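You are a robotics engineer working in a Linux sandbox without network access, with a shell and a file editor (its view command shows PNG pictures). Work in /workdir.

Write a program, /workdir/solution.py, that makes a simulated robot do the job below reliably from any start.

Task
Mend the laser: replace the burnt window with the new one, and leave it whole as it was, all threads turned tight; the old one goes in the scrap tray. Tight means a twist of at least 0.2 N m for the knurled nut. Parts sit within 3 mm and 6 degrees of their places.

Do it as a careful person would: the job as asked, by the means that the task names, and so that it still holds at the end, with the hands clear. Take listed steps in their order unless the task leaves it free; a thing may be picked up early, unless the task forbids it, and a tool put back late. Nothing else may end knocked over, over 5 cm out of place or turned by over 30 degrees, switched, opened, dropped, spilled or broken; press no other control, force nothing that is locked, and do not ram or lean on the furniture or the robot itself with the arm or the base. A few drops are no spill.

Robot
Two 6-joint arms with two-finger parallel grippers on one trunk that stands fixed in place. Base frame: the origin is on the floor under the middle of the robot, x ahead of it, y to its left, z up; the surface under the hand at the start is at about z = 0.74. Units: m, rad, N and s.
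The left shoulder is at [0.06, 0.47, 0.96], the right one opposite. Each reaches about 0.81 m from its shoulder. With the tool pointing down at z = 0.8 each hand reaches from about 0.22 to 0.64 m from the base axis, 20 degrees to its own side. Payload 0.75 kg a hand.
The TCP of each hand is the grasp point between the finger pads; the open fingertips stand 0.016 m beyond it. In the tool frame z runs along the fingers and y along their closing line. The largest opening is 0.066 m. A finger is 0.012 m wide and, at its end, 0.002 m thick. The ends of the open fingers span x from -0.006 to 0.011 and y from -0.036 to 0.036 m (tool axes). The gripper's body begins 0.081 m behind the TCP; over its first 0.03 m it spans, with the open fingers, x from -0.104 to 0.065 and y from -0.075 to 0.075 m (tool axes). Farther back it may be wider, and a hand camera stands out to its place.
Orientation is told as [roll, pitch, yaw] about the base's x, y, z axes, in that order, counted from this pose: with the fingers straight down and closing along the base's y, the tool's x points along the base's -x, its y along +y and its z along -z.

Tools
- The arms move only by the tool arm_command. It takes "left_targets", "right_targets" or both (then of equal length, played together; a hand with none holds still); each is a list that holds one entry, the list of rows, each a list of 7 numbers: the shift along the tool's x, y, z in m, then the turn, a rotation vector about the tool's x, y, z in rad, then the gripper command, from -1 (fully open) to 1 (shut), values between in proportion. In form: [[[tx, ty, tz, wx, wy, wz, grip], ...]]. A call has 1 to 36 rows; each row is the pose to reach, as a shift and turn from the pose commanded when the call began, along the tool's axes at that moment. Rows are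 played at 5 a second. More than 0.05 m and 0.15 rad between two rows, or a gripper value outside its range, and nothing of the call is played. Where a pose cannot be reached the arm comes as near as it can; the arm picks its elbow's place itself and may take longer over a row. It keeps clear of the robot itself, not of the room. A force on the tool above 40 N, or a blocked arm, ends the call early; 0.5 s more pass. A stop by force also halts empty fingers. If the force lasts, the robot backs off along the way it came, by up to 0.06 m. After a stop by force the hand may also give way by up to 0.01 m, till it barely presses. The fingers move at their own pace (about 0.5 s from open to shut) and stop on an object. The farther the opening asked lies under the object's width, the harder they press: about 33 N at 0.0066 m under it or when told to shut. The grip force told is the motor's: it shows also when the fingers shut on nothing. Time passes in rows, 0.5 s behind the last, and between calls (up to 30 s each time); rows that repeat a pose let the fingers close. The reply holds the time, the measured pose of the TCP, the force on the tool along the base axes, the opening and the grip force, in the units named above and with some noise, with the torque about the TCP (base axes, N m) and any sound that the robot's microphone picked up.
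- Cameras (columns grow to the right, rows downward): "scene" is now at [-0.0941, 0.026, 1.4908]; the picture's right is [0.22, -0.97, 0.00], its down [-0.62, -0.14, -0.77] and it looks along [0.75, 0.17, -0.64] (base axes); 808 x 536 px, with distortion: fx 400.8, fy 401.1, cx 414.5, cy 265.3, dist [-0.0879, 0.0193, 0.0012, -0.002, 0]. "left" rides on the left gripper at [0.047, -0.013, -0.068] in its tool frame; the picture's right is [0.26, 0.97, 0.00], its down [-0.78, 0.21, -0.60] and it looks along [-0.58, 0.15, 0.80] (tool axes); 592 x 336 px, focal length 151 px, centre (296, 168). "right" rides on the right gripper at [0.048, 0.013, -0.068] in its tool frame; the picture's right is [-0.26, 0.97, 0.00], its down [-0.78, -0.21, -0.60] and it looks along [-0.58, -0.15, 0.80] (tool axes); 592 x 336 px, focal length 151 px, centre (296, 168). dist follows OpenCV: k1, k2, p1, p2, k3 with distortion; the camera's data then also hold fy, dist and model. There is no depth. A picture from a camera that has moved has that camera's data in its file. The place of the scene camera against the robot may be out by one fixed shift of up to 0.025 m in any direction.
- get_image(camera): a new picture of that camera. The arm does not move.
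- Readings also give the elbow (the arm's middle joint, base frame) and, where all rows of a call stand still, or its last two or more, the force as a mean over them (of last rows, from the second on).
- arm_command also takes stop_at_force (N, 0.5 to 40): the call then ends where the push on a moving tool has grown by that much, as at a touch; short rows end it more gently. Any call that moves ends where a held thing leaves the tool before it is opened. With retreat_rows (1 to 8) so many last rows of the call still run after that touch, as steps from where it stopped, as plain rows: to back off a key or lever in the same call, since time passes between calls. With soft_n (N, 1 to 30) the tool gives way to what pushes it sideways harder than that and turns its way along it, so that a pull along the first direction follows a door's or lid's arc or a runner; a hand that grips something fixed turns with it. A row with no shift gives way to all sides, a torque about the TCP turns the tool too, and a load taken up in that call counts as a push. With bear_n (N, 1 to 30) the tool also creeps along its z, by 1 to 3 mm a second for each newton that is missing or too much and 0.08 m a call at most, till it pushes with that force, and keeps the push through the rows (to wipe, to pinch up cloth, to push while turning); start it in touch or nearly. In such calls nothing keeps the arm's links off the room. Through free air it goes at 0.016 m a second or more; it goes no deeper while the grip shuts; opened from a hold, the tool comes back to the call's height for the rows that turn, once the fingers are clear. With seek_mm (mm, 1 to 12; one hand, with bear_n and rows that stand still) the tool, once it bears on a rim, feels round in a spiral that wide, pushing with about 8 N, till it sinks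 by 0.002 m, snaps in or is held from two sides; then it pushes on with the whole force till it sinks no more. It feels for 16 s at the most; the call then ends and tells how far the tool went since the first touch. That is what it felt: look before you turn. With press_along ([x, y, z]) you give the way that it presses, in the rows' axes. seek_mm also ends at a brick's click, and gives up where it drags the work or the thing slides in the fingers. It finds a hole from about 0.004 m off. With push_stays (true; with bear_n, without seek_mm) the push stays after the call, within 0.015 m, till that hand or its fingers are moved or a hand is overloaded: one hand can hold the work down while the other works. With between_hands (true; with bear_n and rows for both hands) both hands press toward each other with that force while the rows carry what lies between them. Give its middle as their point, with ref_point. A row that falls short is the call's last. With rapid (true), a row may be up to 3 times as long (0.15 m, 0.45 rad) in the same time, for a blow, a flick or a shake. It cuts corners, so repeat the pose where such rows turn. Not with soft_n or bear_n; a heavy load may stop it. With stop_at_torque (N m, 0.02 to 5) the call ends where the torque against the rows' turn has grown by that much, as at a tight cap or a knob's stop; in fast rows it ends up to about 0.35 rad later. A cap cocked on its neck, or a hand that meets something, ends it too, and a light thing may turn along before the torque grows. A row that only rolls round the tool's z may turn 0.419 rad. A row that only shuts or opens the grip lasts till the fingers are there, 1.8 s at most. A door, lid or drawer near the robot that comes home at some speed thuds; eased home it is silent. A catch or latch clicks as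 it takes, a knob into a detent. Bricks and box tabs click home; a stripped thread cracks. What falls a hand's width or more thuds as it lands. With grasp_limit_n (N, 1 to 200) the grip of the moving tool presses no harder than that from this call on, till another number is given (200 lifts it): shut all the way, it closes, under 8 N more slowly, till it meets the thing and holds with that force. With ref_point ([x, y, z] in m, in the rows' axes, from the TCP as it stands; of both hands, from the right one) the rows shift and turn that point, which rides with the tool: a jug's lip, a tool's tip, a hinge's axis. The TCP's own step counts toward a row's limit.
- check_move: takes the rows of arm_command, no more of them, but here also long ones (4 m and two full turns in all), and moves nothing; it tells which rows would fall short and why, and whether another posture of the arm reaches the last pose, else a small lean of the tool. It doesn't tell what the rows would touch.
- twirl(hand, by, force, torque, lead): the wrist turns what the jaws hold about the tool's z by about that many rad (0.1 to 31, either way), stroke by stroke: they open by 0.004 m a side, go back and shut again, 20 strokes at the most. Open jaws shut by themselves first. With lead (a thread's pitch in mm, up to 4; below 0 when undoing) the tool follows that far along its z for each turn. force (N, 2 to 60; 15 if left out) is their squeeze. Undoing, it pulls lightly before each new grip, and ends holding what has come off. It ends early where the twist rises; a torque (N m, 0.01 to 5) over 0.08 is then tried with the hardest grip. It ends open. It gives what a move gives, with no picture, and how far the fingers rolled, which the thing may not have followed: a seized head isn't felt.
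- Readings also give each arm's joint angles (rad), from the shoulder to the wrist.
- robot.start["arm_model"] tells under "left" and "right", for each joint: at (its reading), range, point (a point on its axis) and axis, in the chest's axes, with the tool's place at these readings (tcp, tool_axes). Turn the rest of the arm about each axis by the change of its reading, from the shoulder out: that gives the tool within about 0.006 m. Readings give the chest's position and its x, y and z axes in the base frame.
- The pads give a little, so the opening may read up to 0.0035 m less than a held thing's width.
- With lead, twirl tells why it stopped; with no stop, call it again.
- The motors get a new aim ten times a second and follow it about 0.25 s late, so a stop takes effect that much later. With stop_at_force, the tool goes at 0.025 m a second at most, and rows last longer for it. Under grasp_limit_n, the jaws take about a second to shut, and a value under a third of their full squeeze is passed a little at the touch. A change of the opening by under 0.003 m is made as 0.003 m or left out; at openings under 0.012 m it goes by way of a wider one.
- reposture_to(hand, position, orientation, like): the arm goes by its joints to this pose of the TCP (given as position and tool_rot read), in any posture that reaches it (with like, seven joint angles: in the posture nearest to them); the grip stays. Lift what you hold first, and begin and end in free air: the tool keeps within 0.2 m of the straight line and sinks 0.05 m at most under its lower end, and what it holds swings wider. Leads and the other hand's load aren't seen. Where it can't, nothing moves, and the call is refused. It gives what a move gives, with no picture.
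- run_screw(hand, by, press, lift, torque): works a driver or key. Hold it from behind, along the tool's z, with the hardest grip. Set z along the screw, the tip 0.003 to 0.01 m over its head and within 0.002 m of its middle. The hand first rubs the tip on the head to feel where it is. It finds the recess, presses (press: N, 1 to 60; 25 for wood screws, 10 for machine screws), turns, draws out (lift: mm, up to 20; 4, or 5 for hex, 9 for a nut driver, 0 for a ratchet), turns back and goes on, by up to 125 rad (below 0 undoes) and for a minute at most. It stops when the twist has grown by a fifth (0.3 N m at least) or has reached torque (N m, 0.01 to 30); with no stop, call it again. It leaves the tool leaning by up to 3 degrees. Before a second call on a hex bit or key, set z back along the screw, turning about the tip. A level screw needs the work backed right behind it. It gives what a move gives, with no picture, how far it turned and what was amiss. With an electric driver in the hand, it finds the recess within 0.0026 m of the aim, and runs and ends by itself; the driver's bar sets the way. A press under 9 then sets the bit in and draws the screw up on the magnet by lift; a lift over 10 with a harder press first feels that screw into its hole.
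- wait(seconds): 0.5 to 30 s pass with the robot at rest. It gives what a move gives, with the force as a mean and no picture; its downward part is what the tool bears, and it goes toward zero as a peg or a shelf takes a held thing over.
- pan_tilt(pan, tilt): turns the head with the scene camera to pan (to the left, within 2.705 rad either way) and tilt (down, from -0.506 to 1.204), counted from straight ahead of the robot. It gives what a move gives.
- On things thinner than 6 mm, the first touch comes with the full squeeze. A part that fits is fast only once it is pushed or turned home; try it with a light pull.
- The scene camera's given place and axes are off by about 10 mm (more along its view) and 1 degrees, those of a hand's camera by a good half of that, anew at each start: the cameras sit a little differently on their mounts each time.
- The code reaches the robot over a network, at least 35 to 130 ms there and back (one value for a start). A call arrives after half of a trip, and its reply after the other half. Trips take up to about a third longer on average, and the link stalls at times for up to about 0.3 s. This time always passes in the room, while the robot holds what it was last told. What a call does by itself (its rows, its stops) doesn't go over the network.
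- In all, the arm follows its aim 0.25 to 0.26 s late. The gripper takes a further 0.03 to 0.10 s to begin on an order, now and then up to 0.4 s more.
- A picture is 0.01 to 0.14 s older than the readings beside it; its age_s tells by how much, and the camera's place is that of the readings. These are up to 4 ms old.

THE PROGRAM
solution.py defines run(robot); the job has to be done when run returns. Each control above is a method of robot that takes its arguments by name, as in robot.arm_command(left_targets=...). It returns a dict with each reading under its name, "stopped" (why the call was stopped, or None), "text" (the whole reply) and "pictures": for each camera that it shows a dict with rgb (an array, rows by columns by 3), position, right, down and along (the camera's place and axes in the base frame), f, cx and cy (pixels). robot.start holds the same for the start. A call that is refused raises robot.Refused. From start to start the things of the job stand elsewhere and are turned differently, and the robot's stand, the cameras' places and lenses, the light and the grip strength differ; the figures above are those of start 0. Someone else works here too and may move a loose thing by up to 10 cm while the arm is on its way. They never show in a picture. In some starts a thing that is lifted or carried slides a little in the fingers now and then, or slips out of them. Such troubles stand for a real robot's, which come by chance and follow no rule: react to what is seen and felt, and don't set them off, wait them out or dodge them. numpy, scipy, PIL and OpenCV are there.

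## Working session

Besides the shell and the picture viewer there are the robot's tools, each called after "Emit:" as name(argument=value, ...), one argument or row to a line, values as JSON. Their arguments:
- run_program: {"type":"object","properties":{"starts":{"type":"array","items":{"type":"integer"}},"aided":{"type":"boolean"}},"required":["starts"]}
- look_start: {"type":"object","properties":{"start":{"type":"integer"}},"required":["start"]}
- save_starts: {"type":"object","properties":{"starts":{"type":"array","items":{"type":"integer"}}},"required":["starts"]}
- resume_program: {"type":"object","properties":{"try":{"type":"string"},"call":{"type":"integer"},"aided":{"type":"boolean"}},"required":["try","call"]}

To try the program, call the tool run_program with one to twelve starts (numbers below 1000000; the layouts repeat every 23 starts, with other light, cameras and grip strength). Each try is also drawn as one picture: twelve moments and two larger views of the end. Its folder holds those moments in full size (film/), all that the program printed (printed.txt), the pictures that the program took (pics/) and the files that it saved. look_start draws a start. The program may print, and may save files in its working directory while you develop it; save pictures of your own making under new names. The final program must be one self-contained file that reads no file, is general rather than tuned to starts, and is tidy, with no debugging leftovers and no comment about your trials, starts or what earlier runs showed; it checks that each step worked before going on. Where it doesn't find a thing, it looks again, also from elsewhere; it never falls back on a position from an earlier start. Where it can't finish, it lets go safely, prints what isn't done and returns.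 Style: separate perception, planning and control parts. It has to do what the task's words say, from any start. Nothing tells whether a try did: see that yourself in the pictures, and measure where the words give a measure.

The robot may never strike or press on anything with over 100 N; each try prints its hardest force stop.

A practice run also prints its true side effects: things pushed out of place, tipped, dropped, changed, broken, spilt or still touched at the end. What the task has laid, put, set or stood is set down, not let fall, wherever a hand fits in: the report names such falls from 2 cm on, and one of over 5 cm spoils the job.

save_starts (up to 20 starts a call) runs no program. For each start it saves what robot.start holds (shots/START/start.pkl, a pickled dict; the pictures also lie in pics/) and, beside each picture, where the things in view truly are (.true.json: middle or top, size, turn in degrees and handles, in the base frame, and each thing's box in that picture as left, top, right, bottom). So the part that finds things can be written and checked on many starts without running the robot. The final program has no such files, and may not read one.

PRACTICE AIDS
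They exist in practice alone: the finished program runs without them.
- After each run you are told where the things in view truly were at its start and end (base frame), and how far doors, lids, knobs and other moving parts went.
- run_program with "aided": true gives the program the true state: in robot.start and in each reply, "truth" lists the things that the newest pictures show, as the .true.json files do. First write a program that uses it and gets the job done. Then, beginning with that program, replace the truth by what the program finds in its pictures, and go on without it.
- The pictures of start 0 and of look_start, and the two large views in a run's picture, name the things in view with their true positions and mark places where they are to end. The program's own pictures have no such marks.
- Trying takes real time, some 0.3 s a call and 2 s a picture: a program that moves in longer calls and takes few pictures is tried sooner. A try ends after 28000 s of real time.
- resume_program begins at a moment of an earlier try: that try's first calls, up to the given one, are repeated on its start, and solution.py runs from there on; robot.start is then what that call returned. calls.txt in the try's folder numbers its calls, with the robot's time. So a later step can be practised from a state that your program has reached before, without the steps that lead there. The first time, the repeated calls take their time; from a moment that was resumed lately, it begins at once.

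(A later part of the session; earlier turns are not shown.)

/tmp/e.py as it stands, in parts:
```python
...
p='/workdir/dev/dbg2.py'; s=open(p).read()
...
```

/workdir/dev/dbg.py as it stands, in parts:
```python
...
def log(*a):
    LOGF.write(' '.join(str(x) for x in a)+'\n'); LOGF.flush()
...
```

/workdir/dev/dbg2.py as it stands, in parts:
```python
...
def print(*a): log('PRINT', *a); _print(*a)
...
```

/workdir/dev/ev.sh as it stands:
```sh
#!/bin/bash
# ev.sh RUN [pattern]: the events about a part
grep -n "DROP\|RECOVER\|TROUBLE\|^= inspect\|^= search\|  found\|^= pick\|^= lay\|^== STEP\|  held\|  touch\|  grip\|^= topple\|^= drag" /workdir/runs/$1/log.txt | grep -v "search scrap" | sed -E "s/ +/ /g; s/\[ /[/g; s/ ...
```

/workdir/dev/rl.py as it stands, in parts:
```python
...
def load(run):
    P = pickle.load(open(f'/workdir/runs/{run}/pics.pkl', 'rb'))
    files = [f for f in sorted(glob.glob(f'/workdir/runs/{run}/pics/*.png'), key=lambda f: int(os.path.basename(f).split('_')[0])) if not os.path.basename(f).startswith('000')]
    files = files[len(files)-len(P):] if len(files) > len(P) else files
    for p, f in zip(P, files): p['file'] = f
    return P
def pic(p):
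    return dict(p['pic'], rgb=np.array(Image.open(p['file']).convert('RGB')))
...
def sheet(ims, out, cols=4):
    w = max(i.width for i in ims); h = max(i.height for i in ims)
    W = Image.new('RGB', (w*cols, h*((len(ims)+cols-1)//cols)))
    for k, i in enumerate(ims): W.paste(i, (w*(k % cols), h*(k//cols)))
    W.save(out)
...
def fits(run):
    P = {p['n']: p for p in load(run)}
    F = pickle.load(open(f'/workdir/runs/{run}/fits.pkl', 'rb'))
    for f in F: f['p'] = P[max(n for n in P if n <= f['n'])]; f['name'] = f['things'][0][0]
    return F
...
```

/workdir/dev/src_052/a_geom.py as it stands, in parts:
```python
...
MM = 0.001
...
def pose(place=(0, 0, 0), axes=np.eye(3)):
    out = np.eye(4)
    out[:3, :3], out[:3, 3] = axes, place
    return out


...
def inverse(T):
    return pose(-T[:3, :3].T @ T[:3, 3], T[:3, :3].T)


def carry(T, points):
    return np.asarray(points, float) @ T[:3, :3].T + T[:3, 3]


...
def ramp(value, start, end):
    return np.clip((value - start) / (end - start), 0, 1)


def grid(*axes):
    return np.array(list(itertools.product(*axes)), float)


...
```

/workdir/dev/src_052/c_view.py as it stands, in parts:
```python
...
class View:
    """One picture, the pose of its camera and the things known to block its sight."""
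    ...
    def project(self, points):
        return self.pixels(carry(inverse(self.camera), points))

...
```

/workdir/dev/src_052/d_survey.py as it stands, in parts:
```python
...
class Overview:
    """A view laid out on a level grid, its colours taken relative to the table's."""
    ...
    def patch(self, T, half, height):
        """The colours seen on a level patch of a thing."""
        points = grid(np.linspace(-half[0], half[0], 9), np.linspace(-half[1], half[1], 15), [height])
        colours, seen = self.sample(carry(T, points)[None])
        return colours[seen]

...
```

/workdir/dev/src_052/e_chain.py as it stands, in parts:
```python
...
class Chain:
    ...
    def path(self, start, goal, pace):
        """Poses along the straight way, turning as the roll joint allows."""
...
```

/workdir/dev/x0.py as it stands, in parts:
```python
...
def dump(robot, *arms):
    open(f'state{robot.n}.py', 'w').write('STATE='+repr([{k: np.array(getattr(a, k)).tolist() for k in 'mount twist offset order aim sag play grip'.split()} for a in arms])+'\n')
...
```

```bash
cd /workdir; cat > /tmp/v.py <<'E'
exec(open('/workdir/dev/rl.py').read())
P={p['n']:p for p in load('052_start343')}
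print([ (n,p['cam']) for n,p in P.items() if 520<n<546 or 265<n<305])
ns=[n for n in P if 530<n<546]
ims=[Image.fromarray(pic(P[n])['rgb']) for n in ns[-3:]+[275,276] if n in P]
ims=[i.crop((200,180,440,360)).resize((592,444),Image.BICUBIC) if i.width>700 else i for i in ims]
sheet(ims,'/tmp/a.png',2)
E
python /tmp/v.py; sed -n 1014,1057p runs/052_start343/log.txt | cut -c1-190; sed -n 366,373p runs/052_start343/log.txt | cut -c1-220
```

```text
[(271, 'scene'), (272, 'scene'), (276, 'left'), (277, 'scene'), (281, 'scene'), (285, 'left'), (291, 'left'), (297, 'left'), (301, 'scene'), (522, 'left'), (523, 'scene'), (531, 'left'), (536, 'scene'), (537, 'scene'), (538, 'scene'), (539, 'scene'), (543, 'left')]
= pick left done in 13
#523 image scene
#524 t986 arm l 10r [  6.8  -0.5 -25.2] g1.00  p[385.5 165.5 807.1] r[ 0.9 14.6 90.5] F[-2.5  2.1 -8.2] T[-11. -18.  12.] w43.8 gf33.0  
#525 t990 arm l 13r [  27.1    2.2 -103.6] g1.00  p[384.2 166.9 910.4] r[ 1.2 14.5 90.3] F[-1.8  0.3 -9.1] T[ -9. -35.   4.] w43.8 gf32.7  
#526 t992 arm l 11r [ 43.7 -75.5   7. ] g1.00  p[431.5 136.7 922.1] r[ 0.5 15.4 90.2] F[ 0.2 -0.9 -0.9] T[ 9. -4.  0.] w0.0 gf25.8 stopped in row 6 (left hand): the held thing left the tool;
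!! TROUBLE in put_on: it slipped out of the fingers
PRINT Could not yet put on the nozzle: it slipped out of the fingers.
#527 t992 arm l 1r [0. 0. 0.] g1.00  p[431.5 136.7 922.1] r[ 0.5 15.4 90.2] F[ 1.3 -0.6  0. ] T[12. -5.  0.] w0.0 gf26.0  
-- RECOVER state04_527
#528 t994 arm l 2r [0. 0. 0.] g-1.00  p[431.5 136.7 922.1] r[ 0.5 15.4 90.2] F[-0.8  0.8 -1.1] T[10. -6. -5.] w66.0 gf0.1  
#529 t995 arm r 2r [0. 0. 0.] g-1.00  p[ 299.9 -442.4 1056.3] r[ 0.1 -1.4  1.6] F[ 0.  -0.9  0.9] T[ 5.  1. -5.] w66.0 gf0.0  
#530 t998 arm l 10r [ 16.4 -62.6   0.3] g-1.00  p[492.5 119.6 921.4] r[ 1.3 15.3 90. ] F[-11.    6.9  -3.9] T[-29. -27.  14.] w66.0 gf0.0  
#531 image left
   fit 0.88 184 [0.1 0.1 0. ] [-0.8 -2.6 -0.1]
  sight True twist [ 0.8 -1.2 -0.1] offset [-0.5  0.6 -2.6]
   fit 0.60 156 [0.2 0.  0.1] [ 0.6 -0.5 -7.7]
  seated False
#532 t1000 arm l 6r [  2.7   6.1 -30.1] g-1.00  p[486.9 125.8 946.8] r[ 1.5 14.9 90.9] F[10.5 -8.3  1.6] T[26. 26. -6.] w66.0 gf0.1  
#533 t1001 arm l 2r [-11.    3.7  31.5] g-1.00  p[483.7 127.2 918.8] r[ 1.4 15.2 90.9] F[11.2 -6.8  2.8] T[23. 24. -7.] w66.0 gf0.0  
#534 t1006 arm l 24r [-229.8  184.8 -191.8] g-1.00  p[ 304.   398.9 1048.2] r[-2.8  0.1  6.5] F[10.1 -3.4  3.4] T[-17. -37.   3.] w66.0 gf0.0  
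#535 t1008 arm l 5r [10.  21.1 -5.3] g-1.00  p[ 288.4  422.5 1057.7] r[-1.4  0.1  0.1] F[-1.4  0.4 -0.4] T[-13. -37.  -1.] w66.0 gf0.0  
#536 image scene
   fit 0.70 150 [-2.8  1.4 -1. ] [-6.8 -0.6 -3.5]
= search scrap tray [496.8 385.6 740. ] [ 0.  0. -1.] []
#537 image scene
   fit 0.61 200 [-0.7 -1.9  2.1] [-3.9 -3.9 -1.5]
   fit 0.38 198 [ 0.7  3.2 -0.4] [-0.5  0.5 -0.4]
   fit 0.47 202 [-0.7 -0.1 -2.7] [10.2  4.1  2.2]
   fit 0.52 198 [ 0.3 -1.9  1.9] [-0.6  6.9  0.1]
   fit 0.37 198 [ 0.7  3.7 -0.9] [-0.9  1.2 -0.9]
= search nozzle [380.7 241.7 740. ] [0.  0.  7.1] []
#538 image scene
#539 image scene
   fit 0.62 159 [ 0.  -1.7 -0.3] [-2.3 -1.7 -0.8]
   fit 0.37 159 [-0.2 -0.7 -1.6] [-3.4 22.9  1.7]
   fit 0.38 159 [ 0.2  2.1 -0.4] [  5.1 -19.1  -2.4]
= search burnt window [501.9 385.3 740. ] [ 0.   0.  -0.3] []
#540 t1014 arm l 2r [0. 0. 0.] g-0.80  p[ 288.   422.5 1057.2] r[-1.3  0.3  0.1] F[0.  0.7 1. ] T[-10. -28.  -2.] w60.1 gf0.1  
#541 t1019 arm l 20r [ -91.9 -154.2  132.3] g-0.80  p[375.5 265.8 921.1] r[ 1.6 15.1 97.7] F[-4.3  2.5 -1.7] T[ 10.  10. -10.] w60.1 gf0.0  
#542 t1022 arm l 11r [-25.5  -0.7  82.1] g-0.80  p[376.6 266.  838.6] r[ 1.3 15.2 96.9] F[ 5.  -2.3  2.5] T[ 6. 41. -3.] w60.1 gf0.1  
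#543 image left
   fit 0.41 186 [ 0.1 -0.7  1.7] [-4.3  2.3 -1. ]
!! TROUBLE in _find: the nozzle is not where it was
PRINT Could not yet put on the nozzle: the nozzle is not where it was.
  held [493.9 113.4 874.5] [0.5 0.1 0.8] in [ 2.6 -0.  18.9] []
= lift_off left done in 18
#263 t491 arm l 5r [  6.1   1.1 -16.8] g1.00  p[493.7 118.8 912.5] r[ 1.5 14.8 90.5] F[ 7.8 -4.7 -5.2] T[ 31.  27. -11.] w43.8 gf33.2  
#264 t493 arm l 6r [  2.9   5.4 -29.2] g1.00  p[488.8 122.6 943.2] r[ 1.4 15.1 90.8] F[ 6.9 -5.3 -6.2] T[-8.  6.  7.] w43.8 gf33.4  
#265 t494 arm l 2r [-10.1   4.2  29.7] g1.00  p[486.3 124.8 915.6] r[ 0.9 15.  90.2] F[15.5 -9.2 -2.5] T[30. 24. -7.] w43.8 gf33.2  
#266 t498 arm l 14r [-38.9 104.  -11.6] g1.00  p[382.5 163.6 929. ] r[-0.3 16.6 90.3] F[ 0.  -0.1 -1.3] T[-7. -7.  7.] w0.0 gf25.8 stopped in row 14 (left hand): the held thing left the tool; the commanded pose is now th
!! TROUBLE in lay: it slipped out of the fingers
PRINT Could not yet take off the nozzle: it slipped out of the fingers.
```

View /tmp/a.png

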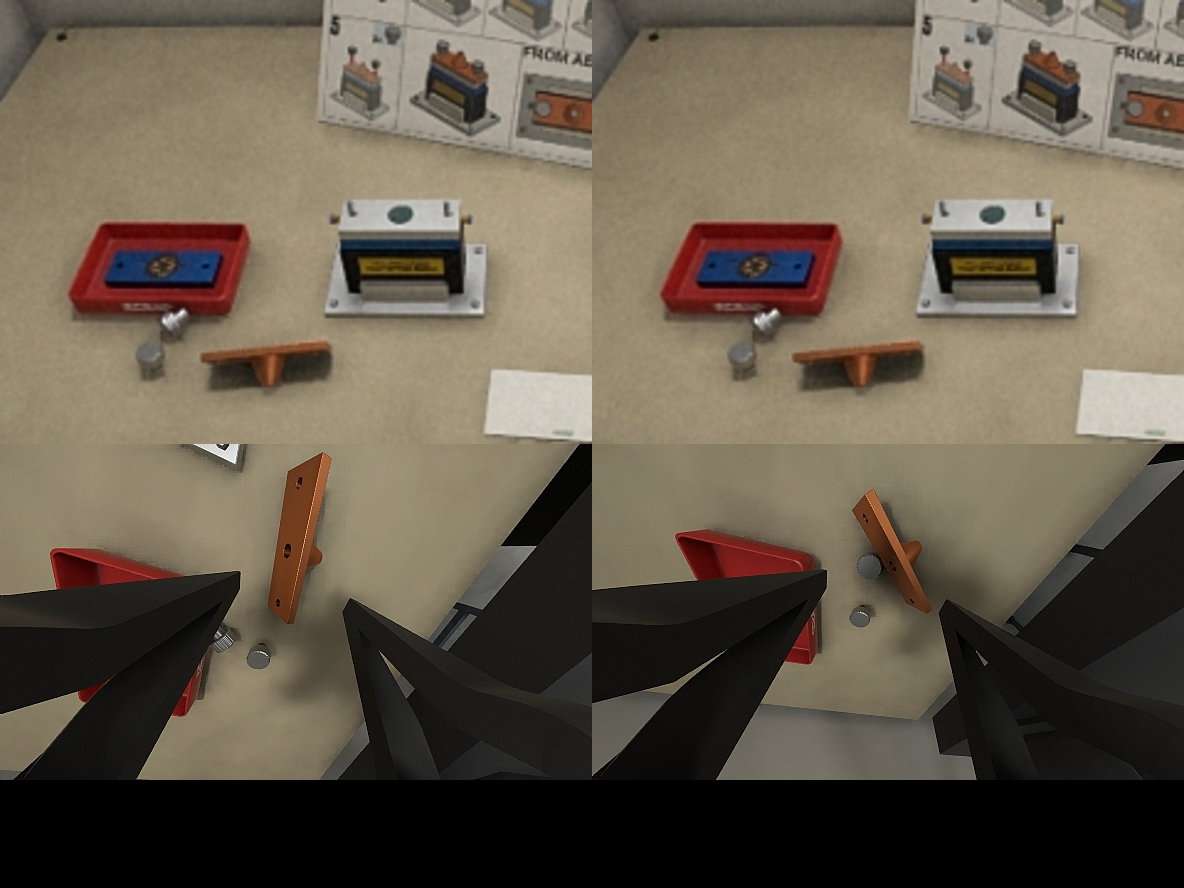

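```bash
cd /workdir; W=150 dev/ev.sh 052_start343 | grep "found\|STEP" | head -8; sed -n 404,637p runs/052_start343/log.txt | grep -v "^#.* arm\|sight" | awk '/^   fit/{printf "%s ", $2; next} {print ""; printf "%s", $0}' | cut -c1-250; cat > /tmp/v.py <<'E'
exec(open('/workdir/dev/rl.py').read())
P={p['n']:p for p in load('052_start343')}
ims=[Image.fromarray(pic(P[n])['rgb']) for n in (277,281,285,291) if n in P]
ims=[i.crop((200,180,440,360)).resize((592,444),Image.BICUBIC) if i.width>700 else i for i in ims]
sheet(ims,'/tmp/a.png',2)
E
python /tmp/v.py
```

```text
79:== STEP lay the new window ready t=130 real=134
82:== STEP take off the left nut t=132 real=137
195: found [380.2 290.2 738. ] [0. -0. -0.] []
198:== STEP take off the right nut t=278 real=309
333: found [381.6 359. 739.2] [0. -0. 0.] []
336:== STEP take off the nozzle t=459 real=540
645: found [356.5 283. 762.1] [128.4 52.3 -75.6] []
650: found [356.8 283.5 762.6] [128.3 52.7 -75.6] []

= search nozzle [357.5 282.7 762.3] [128.6  52.4 -75.4] []
#277 image scene
#281 image scene0.87 0.71 0.63 0.47 
#285 image left0.75 0.31 0.28 0.26 0.21 0.10 0.14 0.24 0.15 0.16 0.30 0.33 0.17 0.28 0.30 0.23 0.24 0.18 0.33 0.36 0.33 0.25 0.29 0.29 0.28 0.20 0.72 
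#291 image left0.76 0.33 0.31 0.29 0.28 0.40 0.22 0.23 0.23 0.31 0.40 0.35 0.44 0.47 0.21 0.25 0.47 0.35 0.31 0.28 0.27 0.24 0.29 0.40 0.38 0.39 0.72 0.69 0.72 0.68 0.27 0.51 
#297 image left0.76 0.29 0.22 0.16 0.19 0.30 0.19 0.19 0.14 0.11 0.20 0.39 0.33 0.18 0.25 0.26 0.19 0.25 0.18 0.08 0.17 0.04 0.28 0.30 0.29 0.20 0.72 0.69 0.70 0.72 0.68 0.72 0.27 0.51 0.30 0.80 0.00 0.00 
= inspect [363. 354. 740.] [0. 0. 0.] -> 0.71 [380.1 358.1 740.9] [-0.2  0.9 -0. ] []
= search left nut [380.1 358.1 740.9] [-0.2  0.9 -0. ] []
#301 image scene0.87 0.71 0.58 0.47 
#305 image left0.05 0.46 0.23 0.23 0.21 0.17 0.11 0.13 0.21 0.17 0.21 0.16 0.19 0.17 0.19 0.12 0.18 0.13 0.34 0.34 0.00 0.18 0.29 0.19 0.19 0.29 
#311 image left0.73 0.34 0.15 0.23 0.20 0.08 0.23 0.29 0.25 0.23 0.21 0.29 0.46 0.36 0.21 0.18 0.38 0.23 0.23 0.26 0.24 0.22 0.20 0.34 0.33 0.31 0.80 0.00 
#317 image left0.71 0.29 0.22 0.17 0.15 0.26 0.18 0.25 0.23 0.17 0.12 0.45 0.34 0.22 0.26 0.23 0.19 0.18 0.14 0.04 0.21 0.20 0.25 0.36 0.31 0.12 0.80 0.00 0.72 
= inspect [363. 354. 740.] [0. 0. 0.] -> 0.66 [379.5 357.5 742.2] [ 0.1  0.6 -0.1] []
= search right nut [379.5 357.5 742.2] [ 0.1  0.6 -0.1] []
```

View /tmp/a.png

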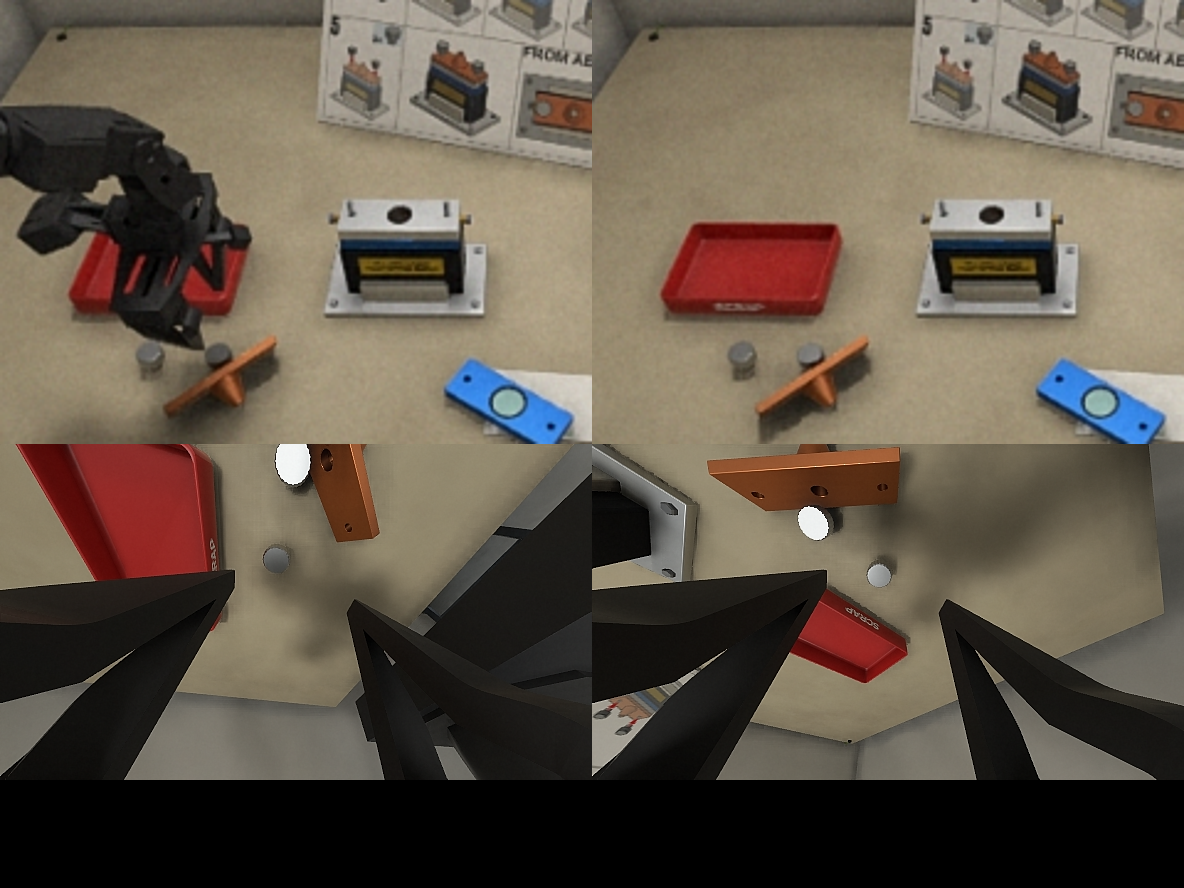

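```bash
cd /workdir; cat > /tmp/d.py <<'E'
exec(open('/workdir/dev/rl.py').read())
import re
data=[]
for f in sorted(glob.glob('/workdir/runs/04[5-8]*/log.txt')+glob.glob('/workdir/runs/052*/log.txt')):
    run=f.split('/')[-2]; L=open(f).read().split('\n')
    i=next((i for i,l in enumerate(L) if l.startswith('== STEP take off the nozzle')),None)
    if i is None or not os.path.exists(f'/workdir/runs/{run}/fits.pkl'): continue
    g=next((k for k in range(i,len(L)) if L[k].startswith('  grip')),None)
    if g is None: continue
    ns=[int(L[k].split()[0][1:]) for k in range(g,min(g+25,len(L))) if ' image ' in L[k]][:2]
    try: F=fits(run)
    except Exception as e: print(run,e); continue
    fs=[next((x for x in F if x['n']==n and x['name']=='NOZZLE'),None) for n in ns]
    if len(fs)<2 or None in fs: continue
    data.append((run,[(pic(x['p']),x['camera'],x['motion']@x['things'][0][1]) for x in fs]))
pickle.dump(data,open('/tmp/lift.pkl','wb')); print(len(data))
ims=[]
for run,vs in data[::3]+[d for d in data if '344' in d[0]]:
    for p,c,T in vs:
        v=View(p,c)
        way=np.sign(carry(inverse(T),c[:3,3])[1])
        pts=grid(np.arange(56,84,0.25)*MM*way,np.arange(-12,12,0.25)*MM,[-7.4*MM])[:,[1,0,2]]
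        at=v.project(carry(T,pts)).astype(np.float32).reshape(112,96,2)
        ims.append(Image.fromarray(cv2.remap(v.rgb,at[...,0],at[...,1],cv2.INTER_LINEAR)))
sheet(ims,'/tmp/a.png',12)
E
python /tmp/d.py
```

```text
46
```

View /tmp/a.png

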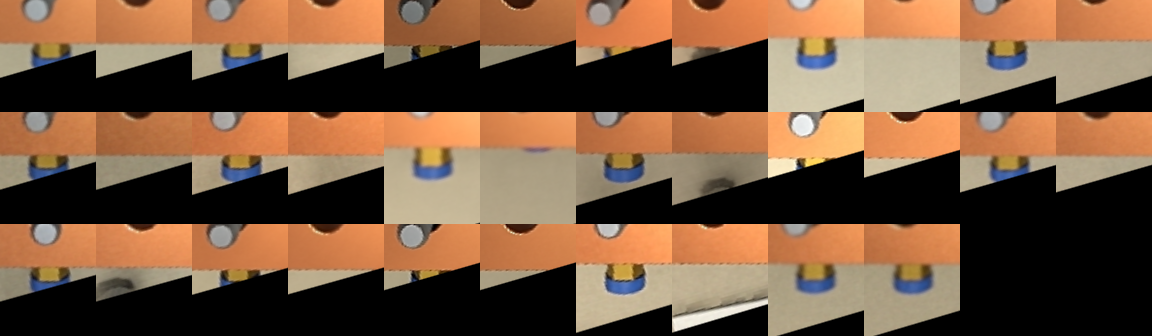

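```bash
cd /workdir; cat > /tmp/d2.py <<'E'
exec(open('/workdir/dev/rl.py').read())
data=pickle.load(open('/tmp/lift.pkl','rb'))
def brass(c): return ramp(c[...,1],-0.35,-0.55)*ramp(c[...,0],0.38,0.28)
for run,vs in data:
    out=[]
    for p,c,T in vs:
        v=View(p,c); o=Overview(v)
        way=np.sign(carry(inverse(T),c[:3,3])[1])
        col=o.patch(T@pose((0,way*68.5*MM,0)),(2.5*MM,1.5*MM),-7.4*MM)
        out.append(f'{len(col):4d} '+(f'{brass(col).mean():.2f} {np.median(col,axis=0)}' if len(col) else ''))
    print(run[-3:],' | '.join(out))
E
python /tmp/d2.py
```

```text
118  132 0.81 [ 0.14 -0.57 -0.16] |  134 0.00 [-0.01  0.02  0.19]
123  135 0.65 [ 0.12 -0.55 -0.09] |  135 0.00 [-0.01  0.01  0.15]
132   89 0.87 [ 0.13 -0.59 -0.08] |   89 0.00 [-0.01  0.    0.11]
234  135 0.73 [ 0.14 -0.55 -0.14] |  135 0.00 [-0.    0.02  0.23]
237    0  |    0 
243  135 0.78 [ 0.13 -0.59 -0.16] |  135 0.00 [-0.01  0.    0.  ]
249   53 0.64 [ 0.2  -0.53 -0.21] |   51 0.00 [ 0.12 -0.03  0.1 ]
252    1 0.00 [ 0.35 -0.32 -0.11] |    1 0.00 [ 0.31 -0.2  -0.07]
255  135 0.80 [ 0.14 -0.6  -0.1 ] |  135 0.00 [-0.01 -0.    0.05]
270   30 0.26 [ 0.33 -0.38 -0.08] |   30 0.00 [ 0.33 -0.18 -0.09]
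273   77 0.73 [ 0.14 -0.54 -0.06] |   76 0.00 [0.01 0.01 0.25]
274  135 0.70 [ 0.13 -0.58 -0.08] |  135 0.00 [-0.01  0.01  0.19]
299  135 0.59 [ 0.13 -0.55 -0.04] |  135 0.00 [-0.01  0.02  0.22]
300  135 0.70 [ 0.13 -0.59 -0.07] |  135 0.00 [-0.01  0.02  0.23]
302  135 0.68 [ 0.13 -0.55 -0.19] |  135 0.00 [-0.01  0.02  0.18]
305  135 0.67 [ 0.13 -0.59 -0.11] |  135 0.00 [-0.01  0.02  0.19]
306  135 0.71 [ 0.14 -0.58 -0.16] |  135 0.00 [-0.01  0.01  0.13]
307  135 0.85 [ 0.14 -0.58 -0.19] |  135 0.00 [-0.    0.01  0.19]
308  132 0.69 [ 0.14 -0.56 -0.17] |  132 0.00 [-0.01  0.01  0.19]
309  135 0.58 [ 0.13 -0.52 -0.12] |  135 0.00 [-0.01  0.01  0.2 ]
311  135 0.65 [ 0.13 -0.55 -0.11] |  135 0.00 [-0.01  0.    0.1 ]
312  135 0.69 [ 0.13 -0.57 -0.07] |  135 0.00 [-0.01  0.    0.19]
313  134 0.67 [ 0.13 -0.54 -0.09] |  134 0.00 [-0.01  0.02  0.21]
317  135 0.51 [ 0.12 -0.45 -0.07] |  135 0.00 [-0.01  0.01  0.2 ]
318  135 0.46 [ 0.12 -0.4   0.03] |  135 0.00 [-0.01  0.02  0.21]
319  135 0.58 [ 0.13 -0.53  0.  ] |  135 0.00 [-0.01  0.    0.21]
320  135 0.50 [ 0.12 -0.47 -0.06] |  135 0.00 [-0.01  0.01  0.1 ]
324  135 0.71 [ 0.13 -0.58 -0.16] |  135 0.00 [-0.01  0.    0.02]
325  135 0.64 [ 0.13 -0.56 -0.04] |  135 0.00 [-0.01  0.02  0.27]
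327  135 0.70 [ 0.14 -0.56 -0.08] |  135 0.00 [-0.01  0.01  0.24]
328   27 0.39 [ 0.19 -0.41  0.16] |   23 0.00 [ 0.25 -0.17  0.22]
329  135 0.59 [ 0.12 -0.57 -0.11] |  135 0.00 [-0.01  0.    0.08]
330  135 0.54 [ 0.13 -0.51 -0.12] |  135 0.00 [-0.01  0.01  0.2 ]
333  135 0.79 [ 0.14 -0.58 -0.13] |  135 0.00 [-0.01  0.01  0.19]
335    0  |    0 
336  135 0.62 [ 0.13 -0.54 -0.12] |  135 0.00 [-0.01  0.01  0.19]
337  133 0.78 [ 0.13 -0.57 -0.1 ] |  134 0.00 [-0.01 -0.    0.02]
338  135 0.74 [ 0.14 -0.57 -0.18] |  135 0.00 [-0.    0.01  0.17]
339  135 0.64 [ 0.13 -0.56 -0.17] |  135 0.00 [-0.01  0.    0.05]
340   81 0.64 [ 0.19 -0.52 -0.2 ] |   77 0.00 [0.04 0.   0.17]
341  135 0.83 [ 0.13 -0.61 -0.11] |  135 0.00 [-0.01  0.01  0.25]
342  135 0.62 [ 0.12 -0.55 -0.06] |  135 0.00 [-0.01  0.01  0.23]
343   33 0.42 [ 0.3  -0.44 -0.06] |   32 0.00 [ 0.22 -0.15  0.01]
344  135 0.61 [ 0.12 -0.56 -0.02] |  135 0.63 [ 0.13 -0.55 -0.04]
345    0  |    0 
346  135 0.69 [ 0.13 -0.58 -0.11] |  135 0.00 [-0.01  0.02  0.19]
```

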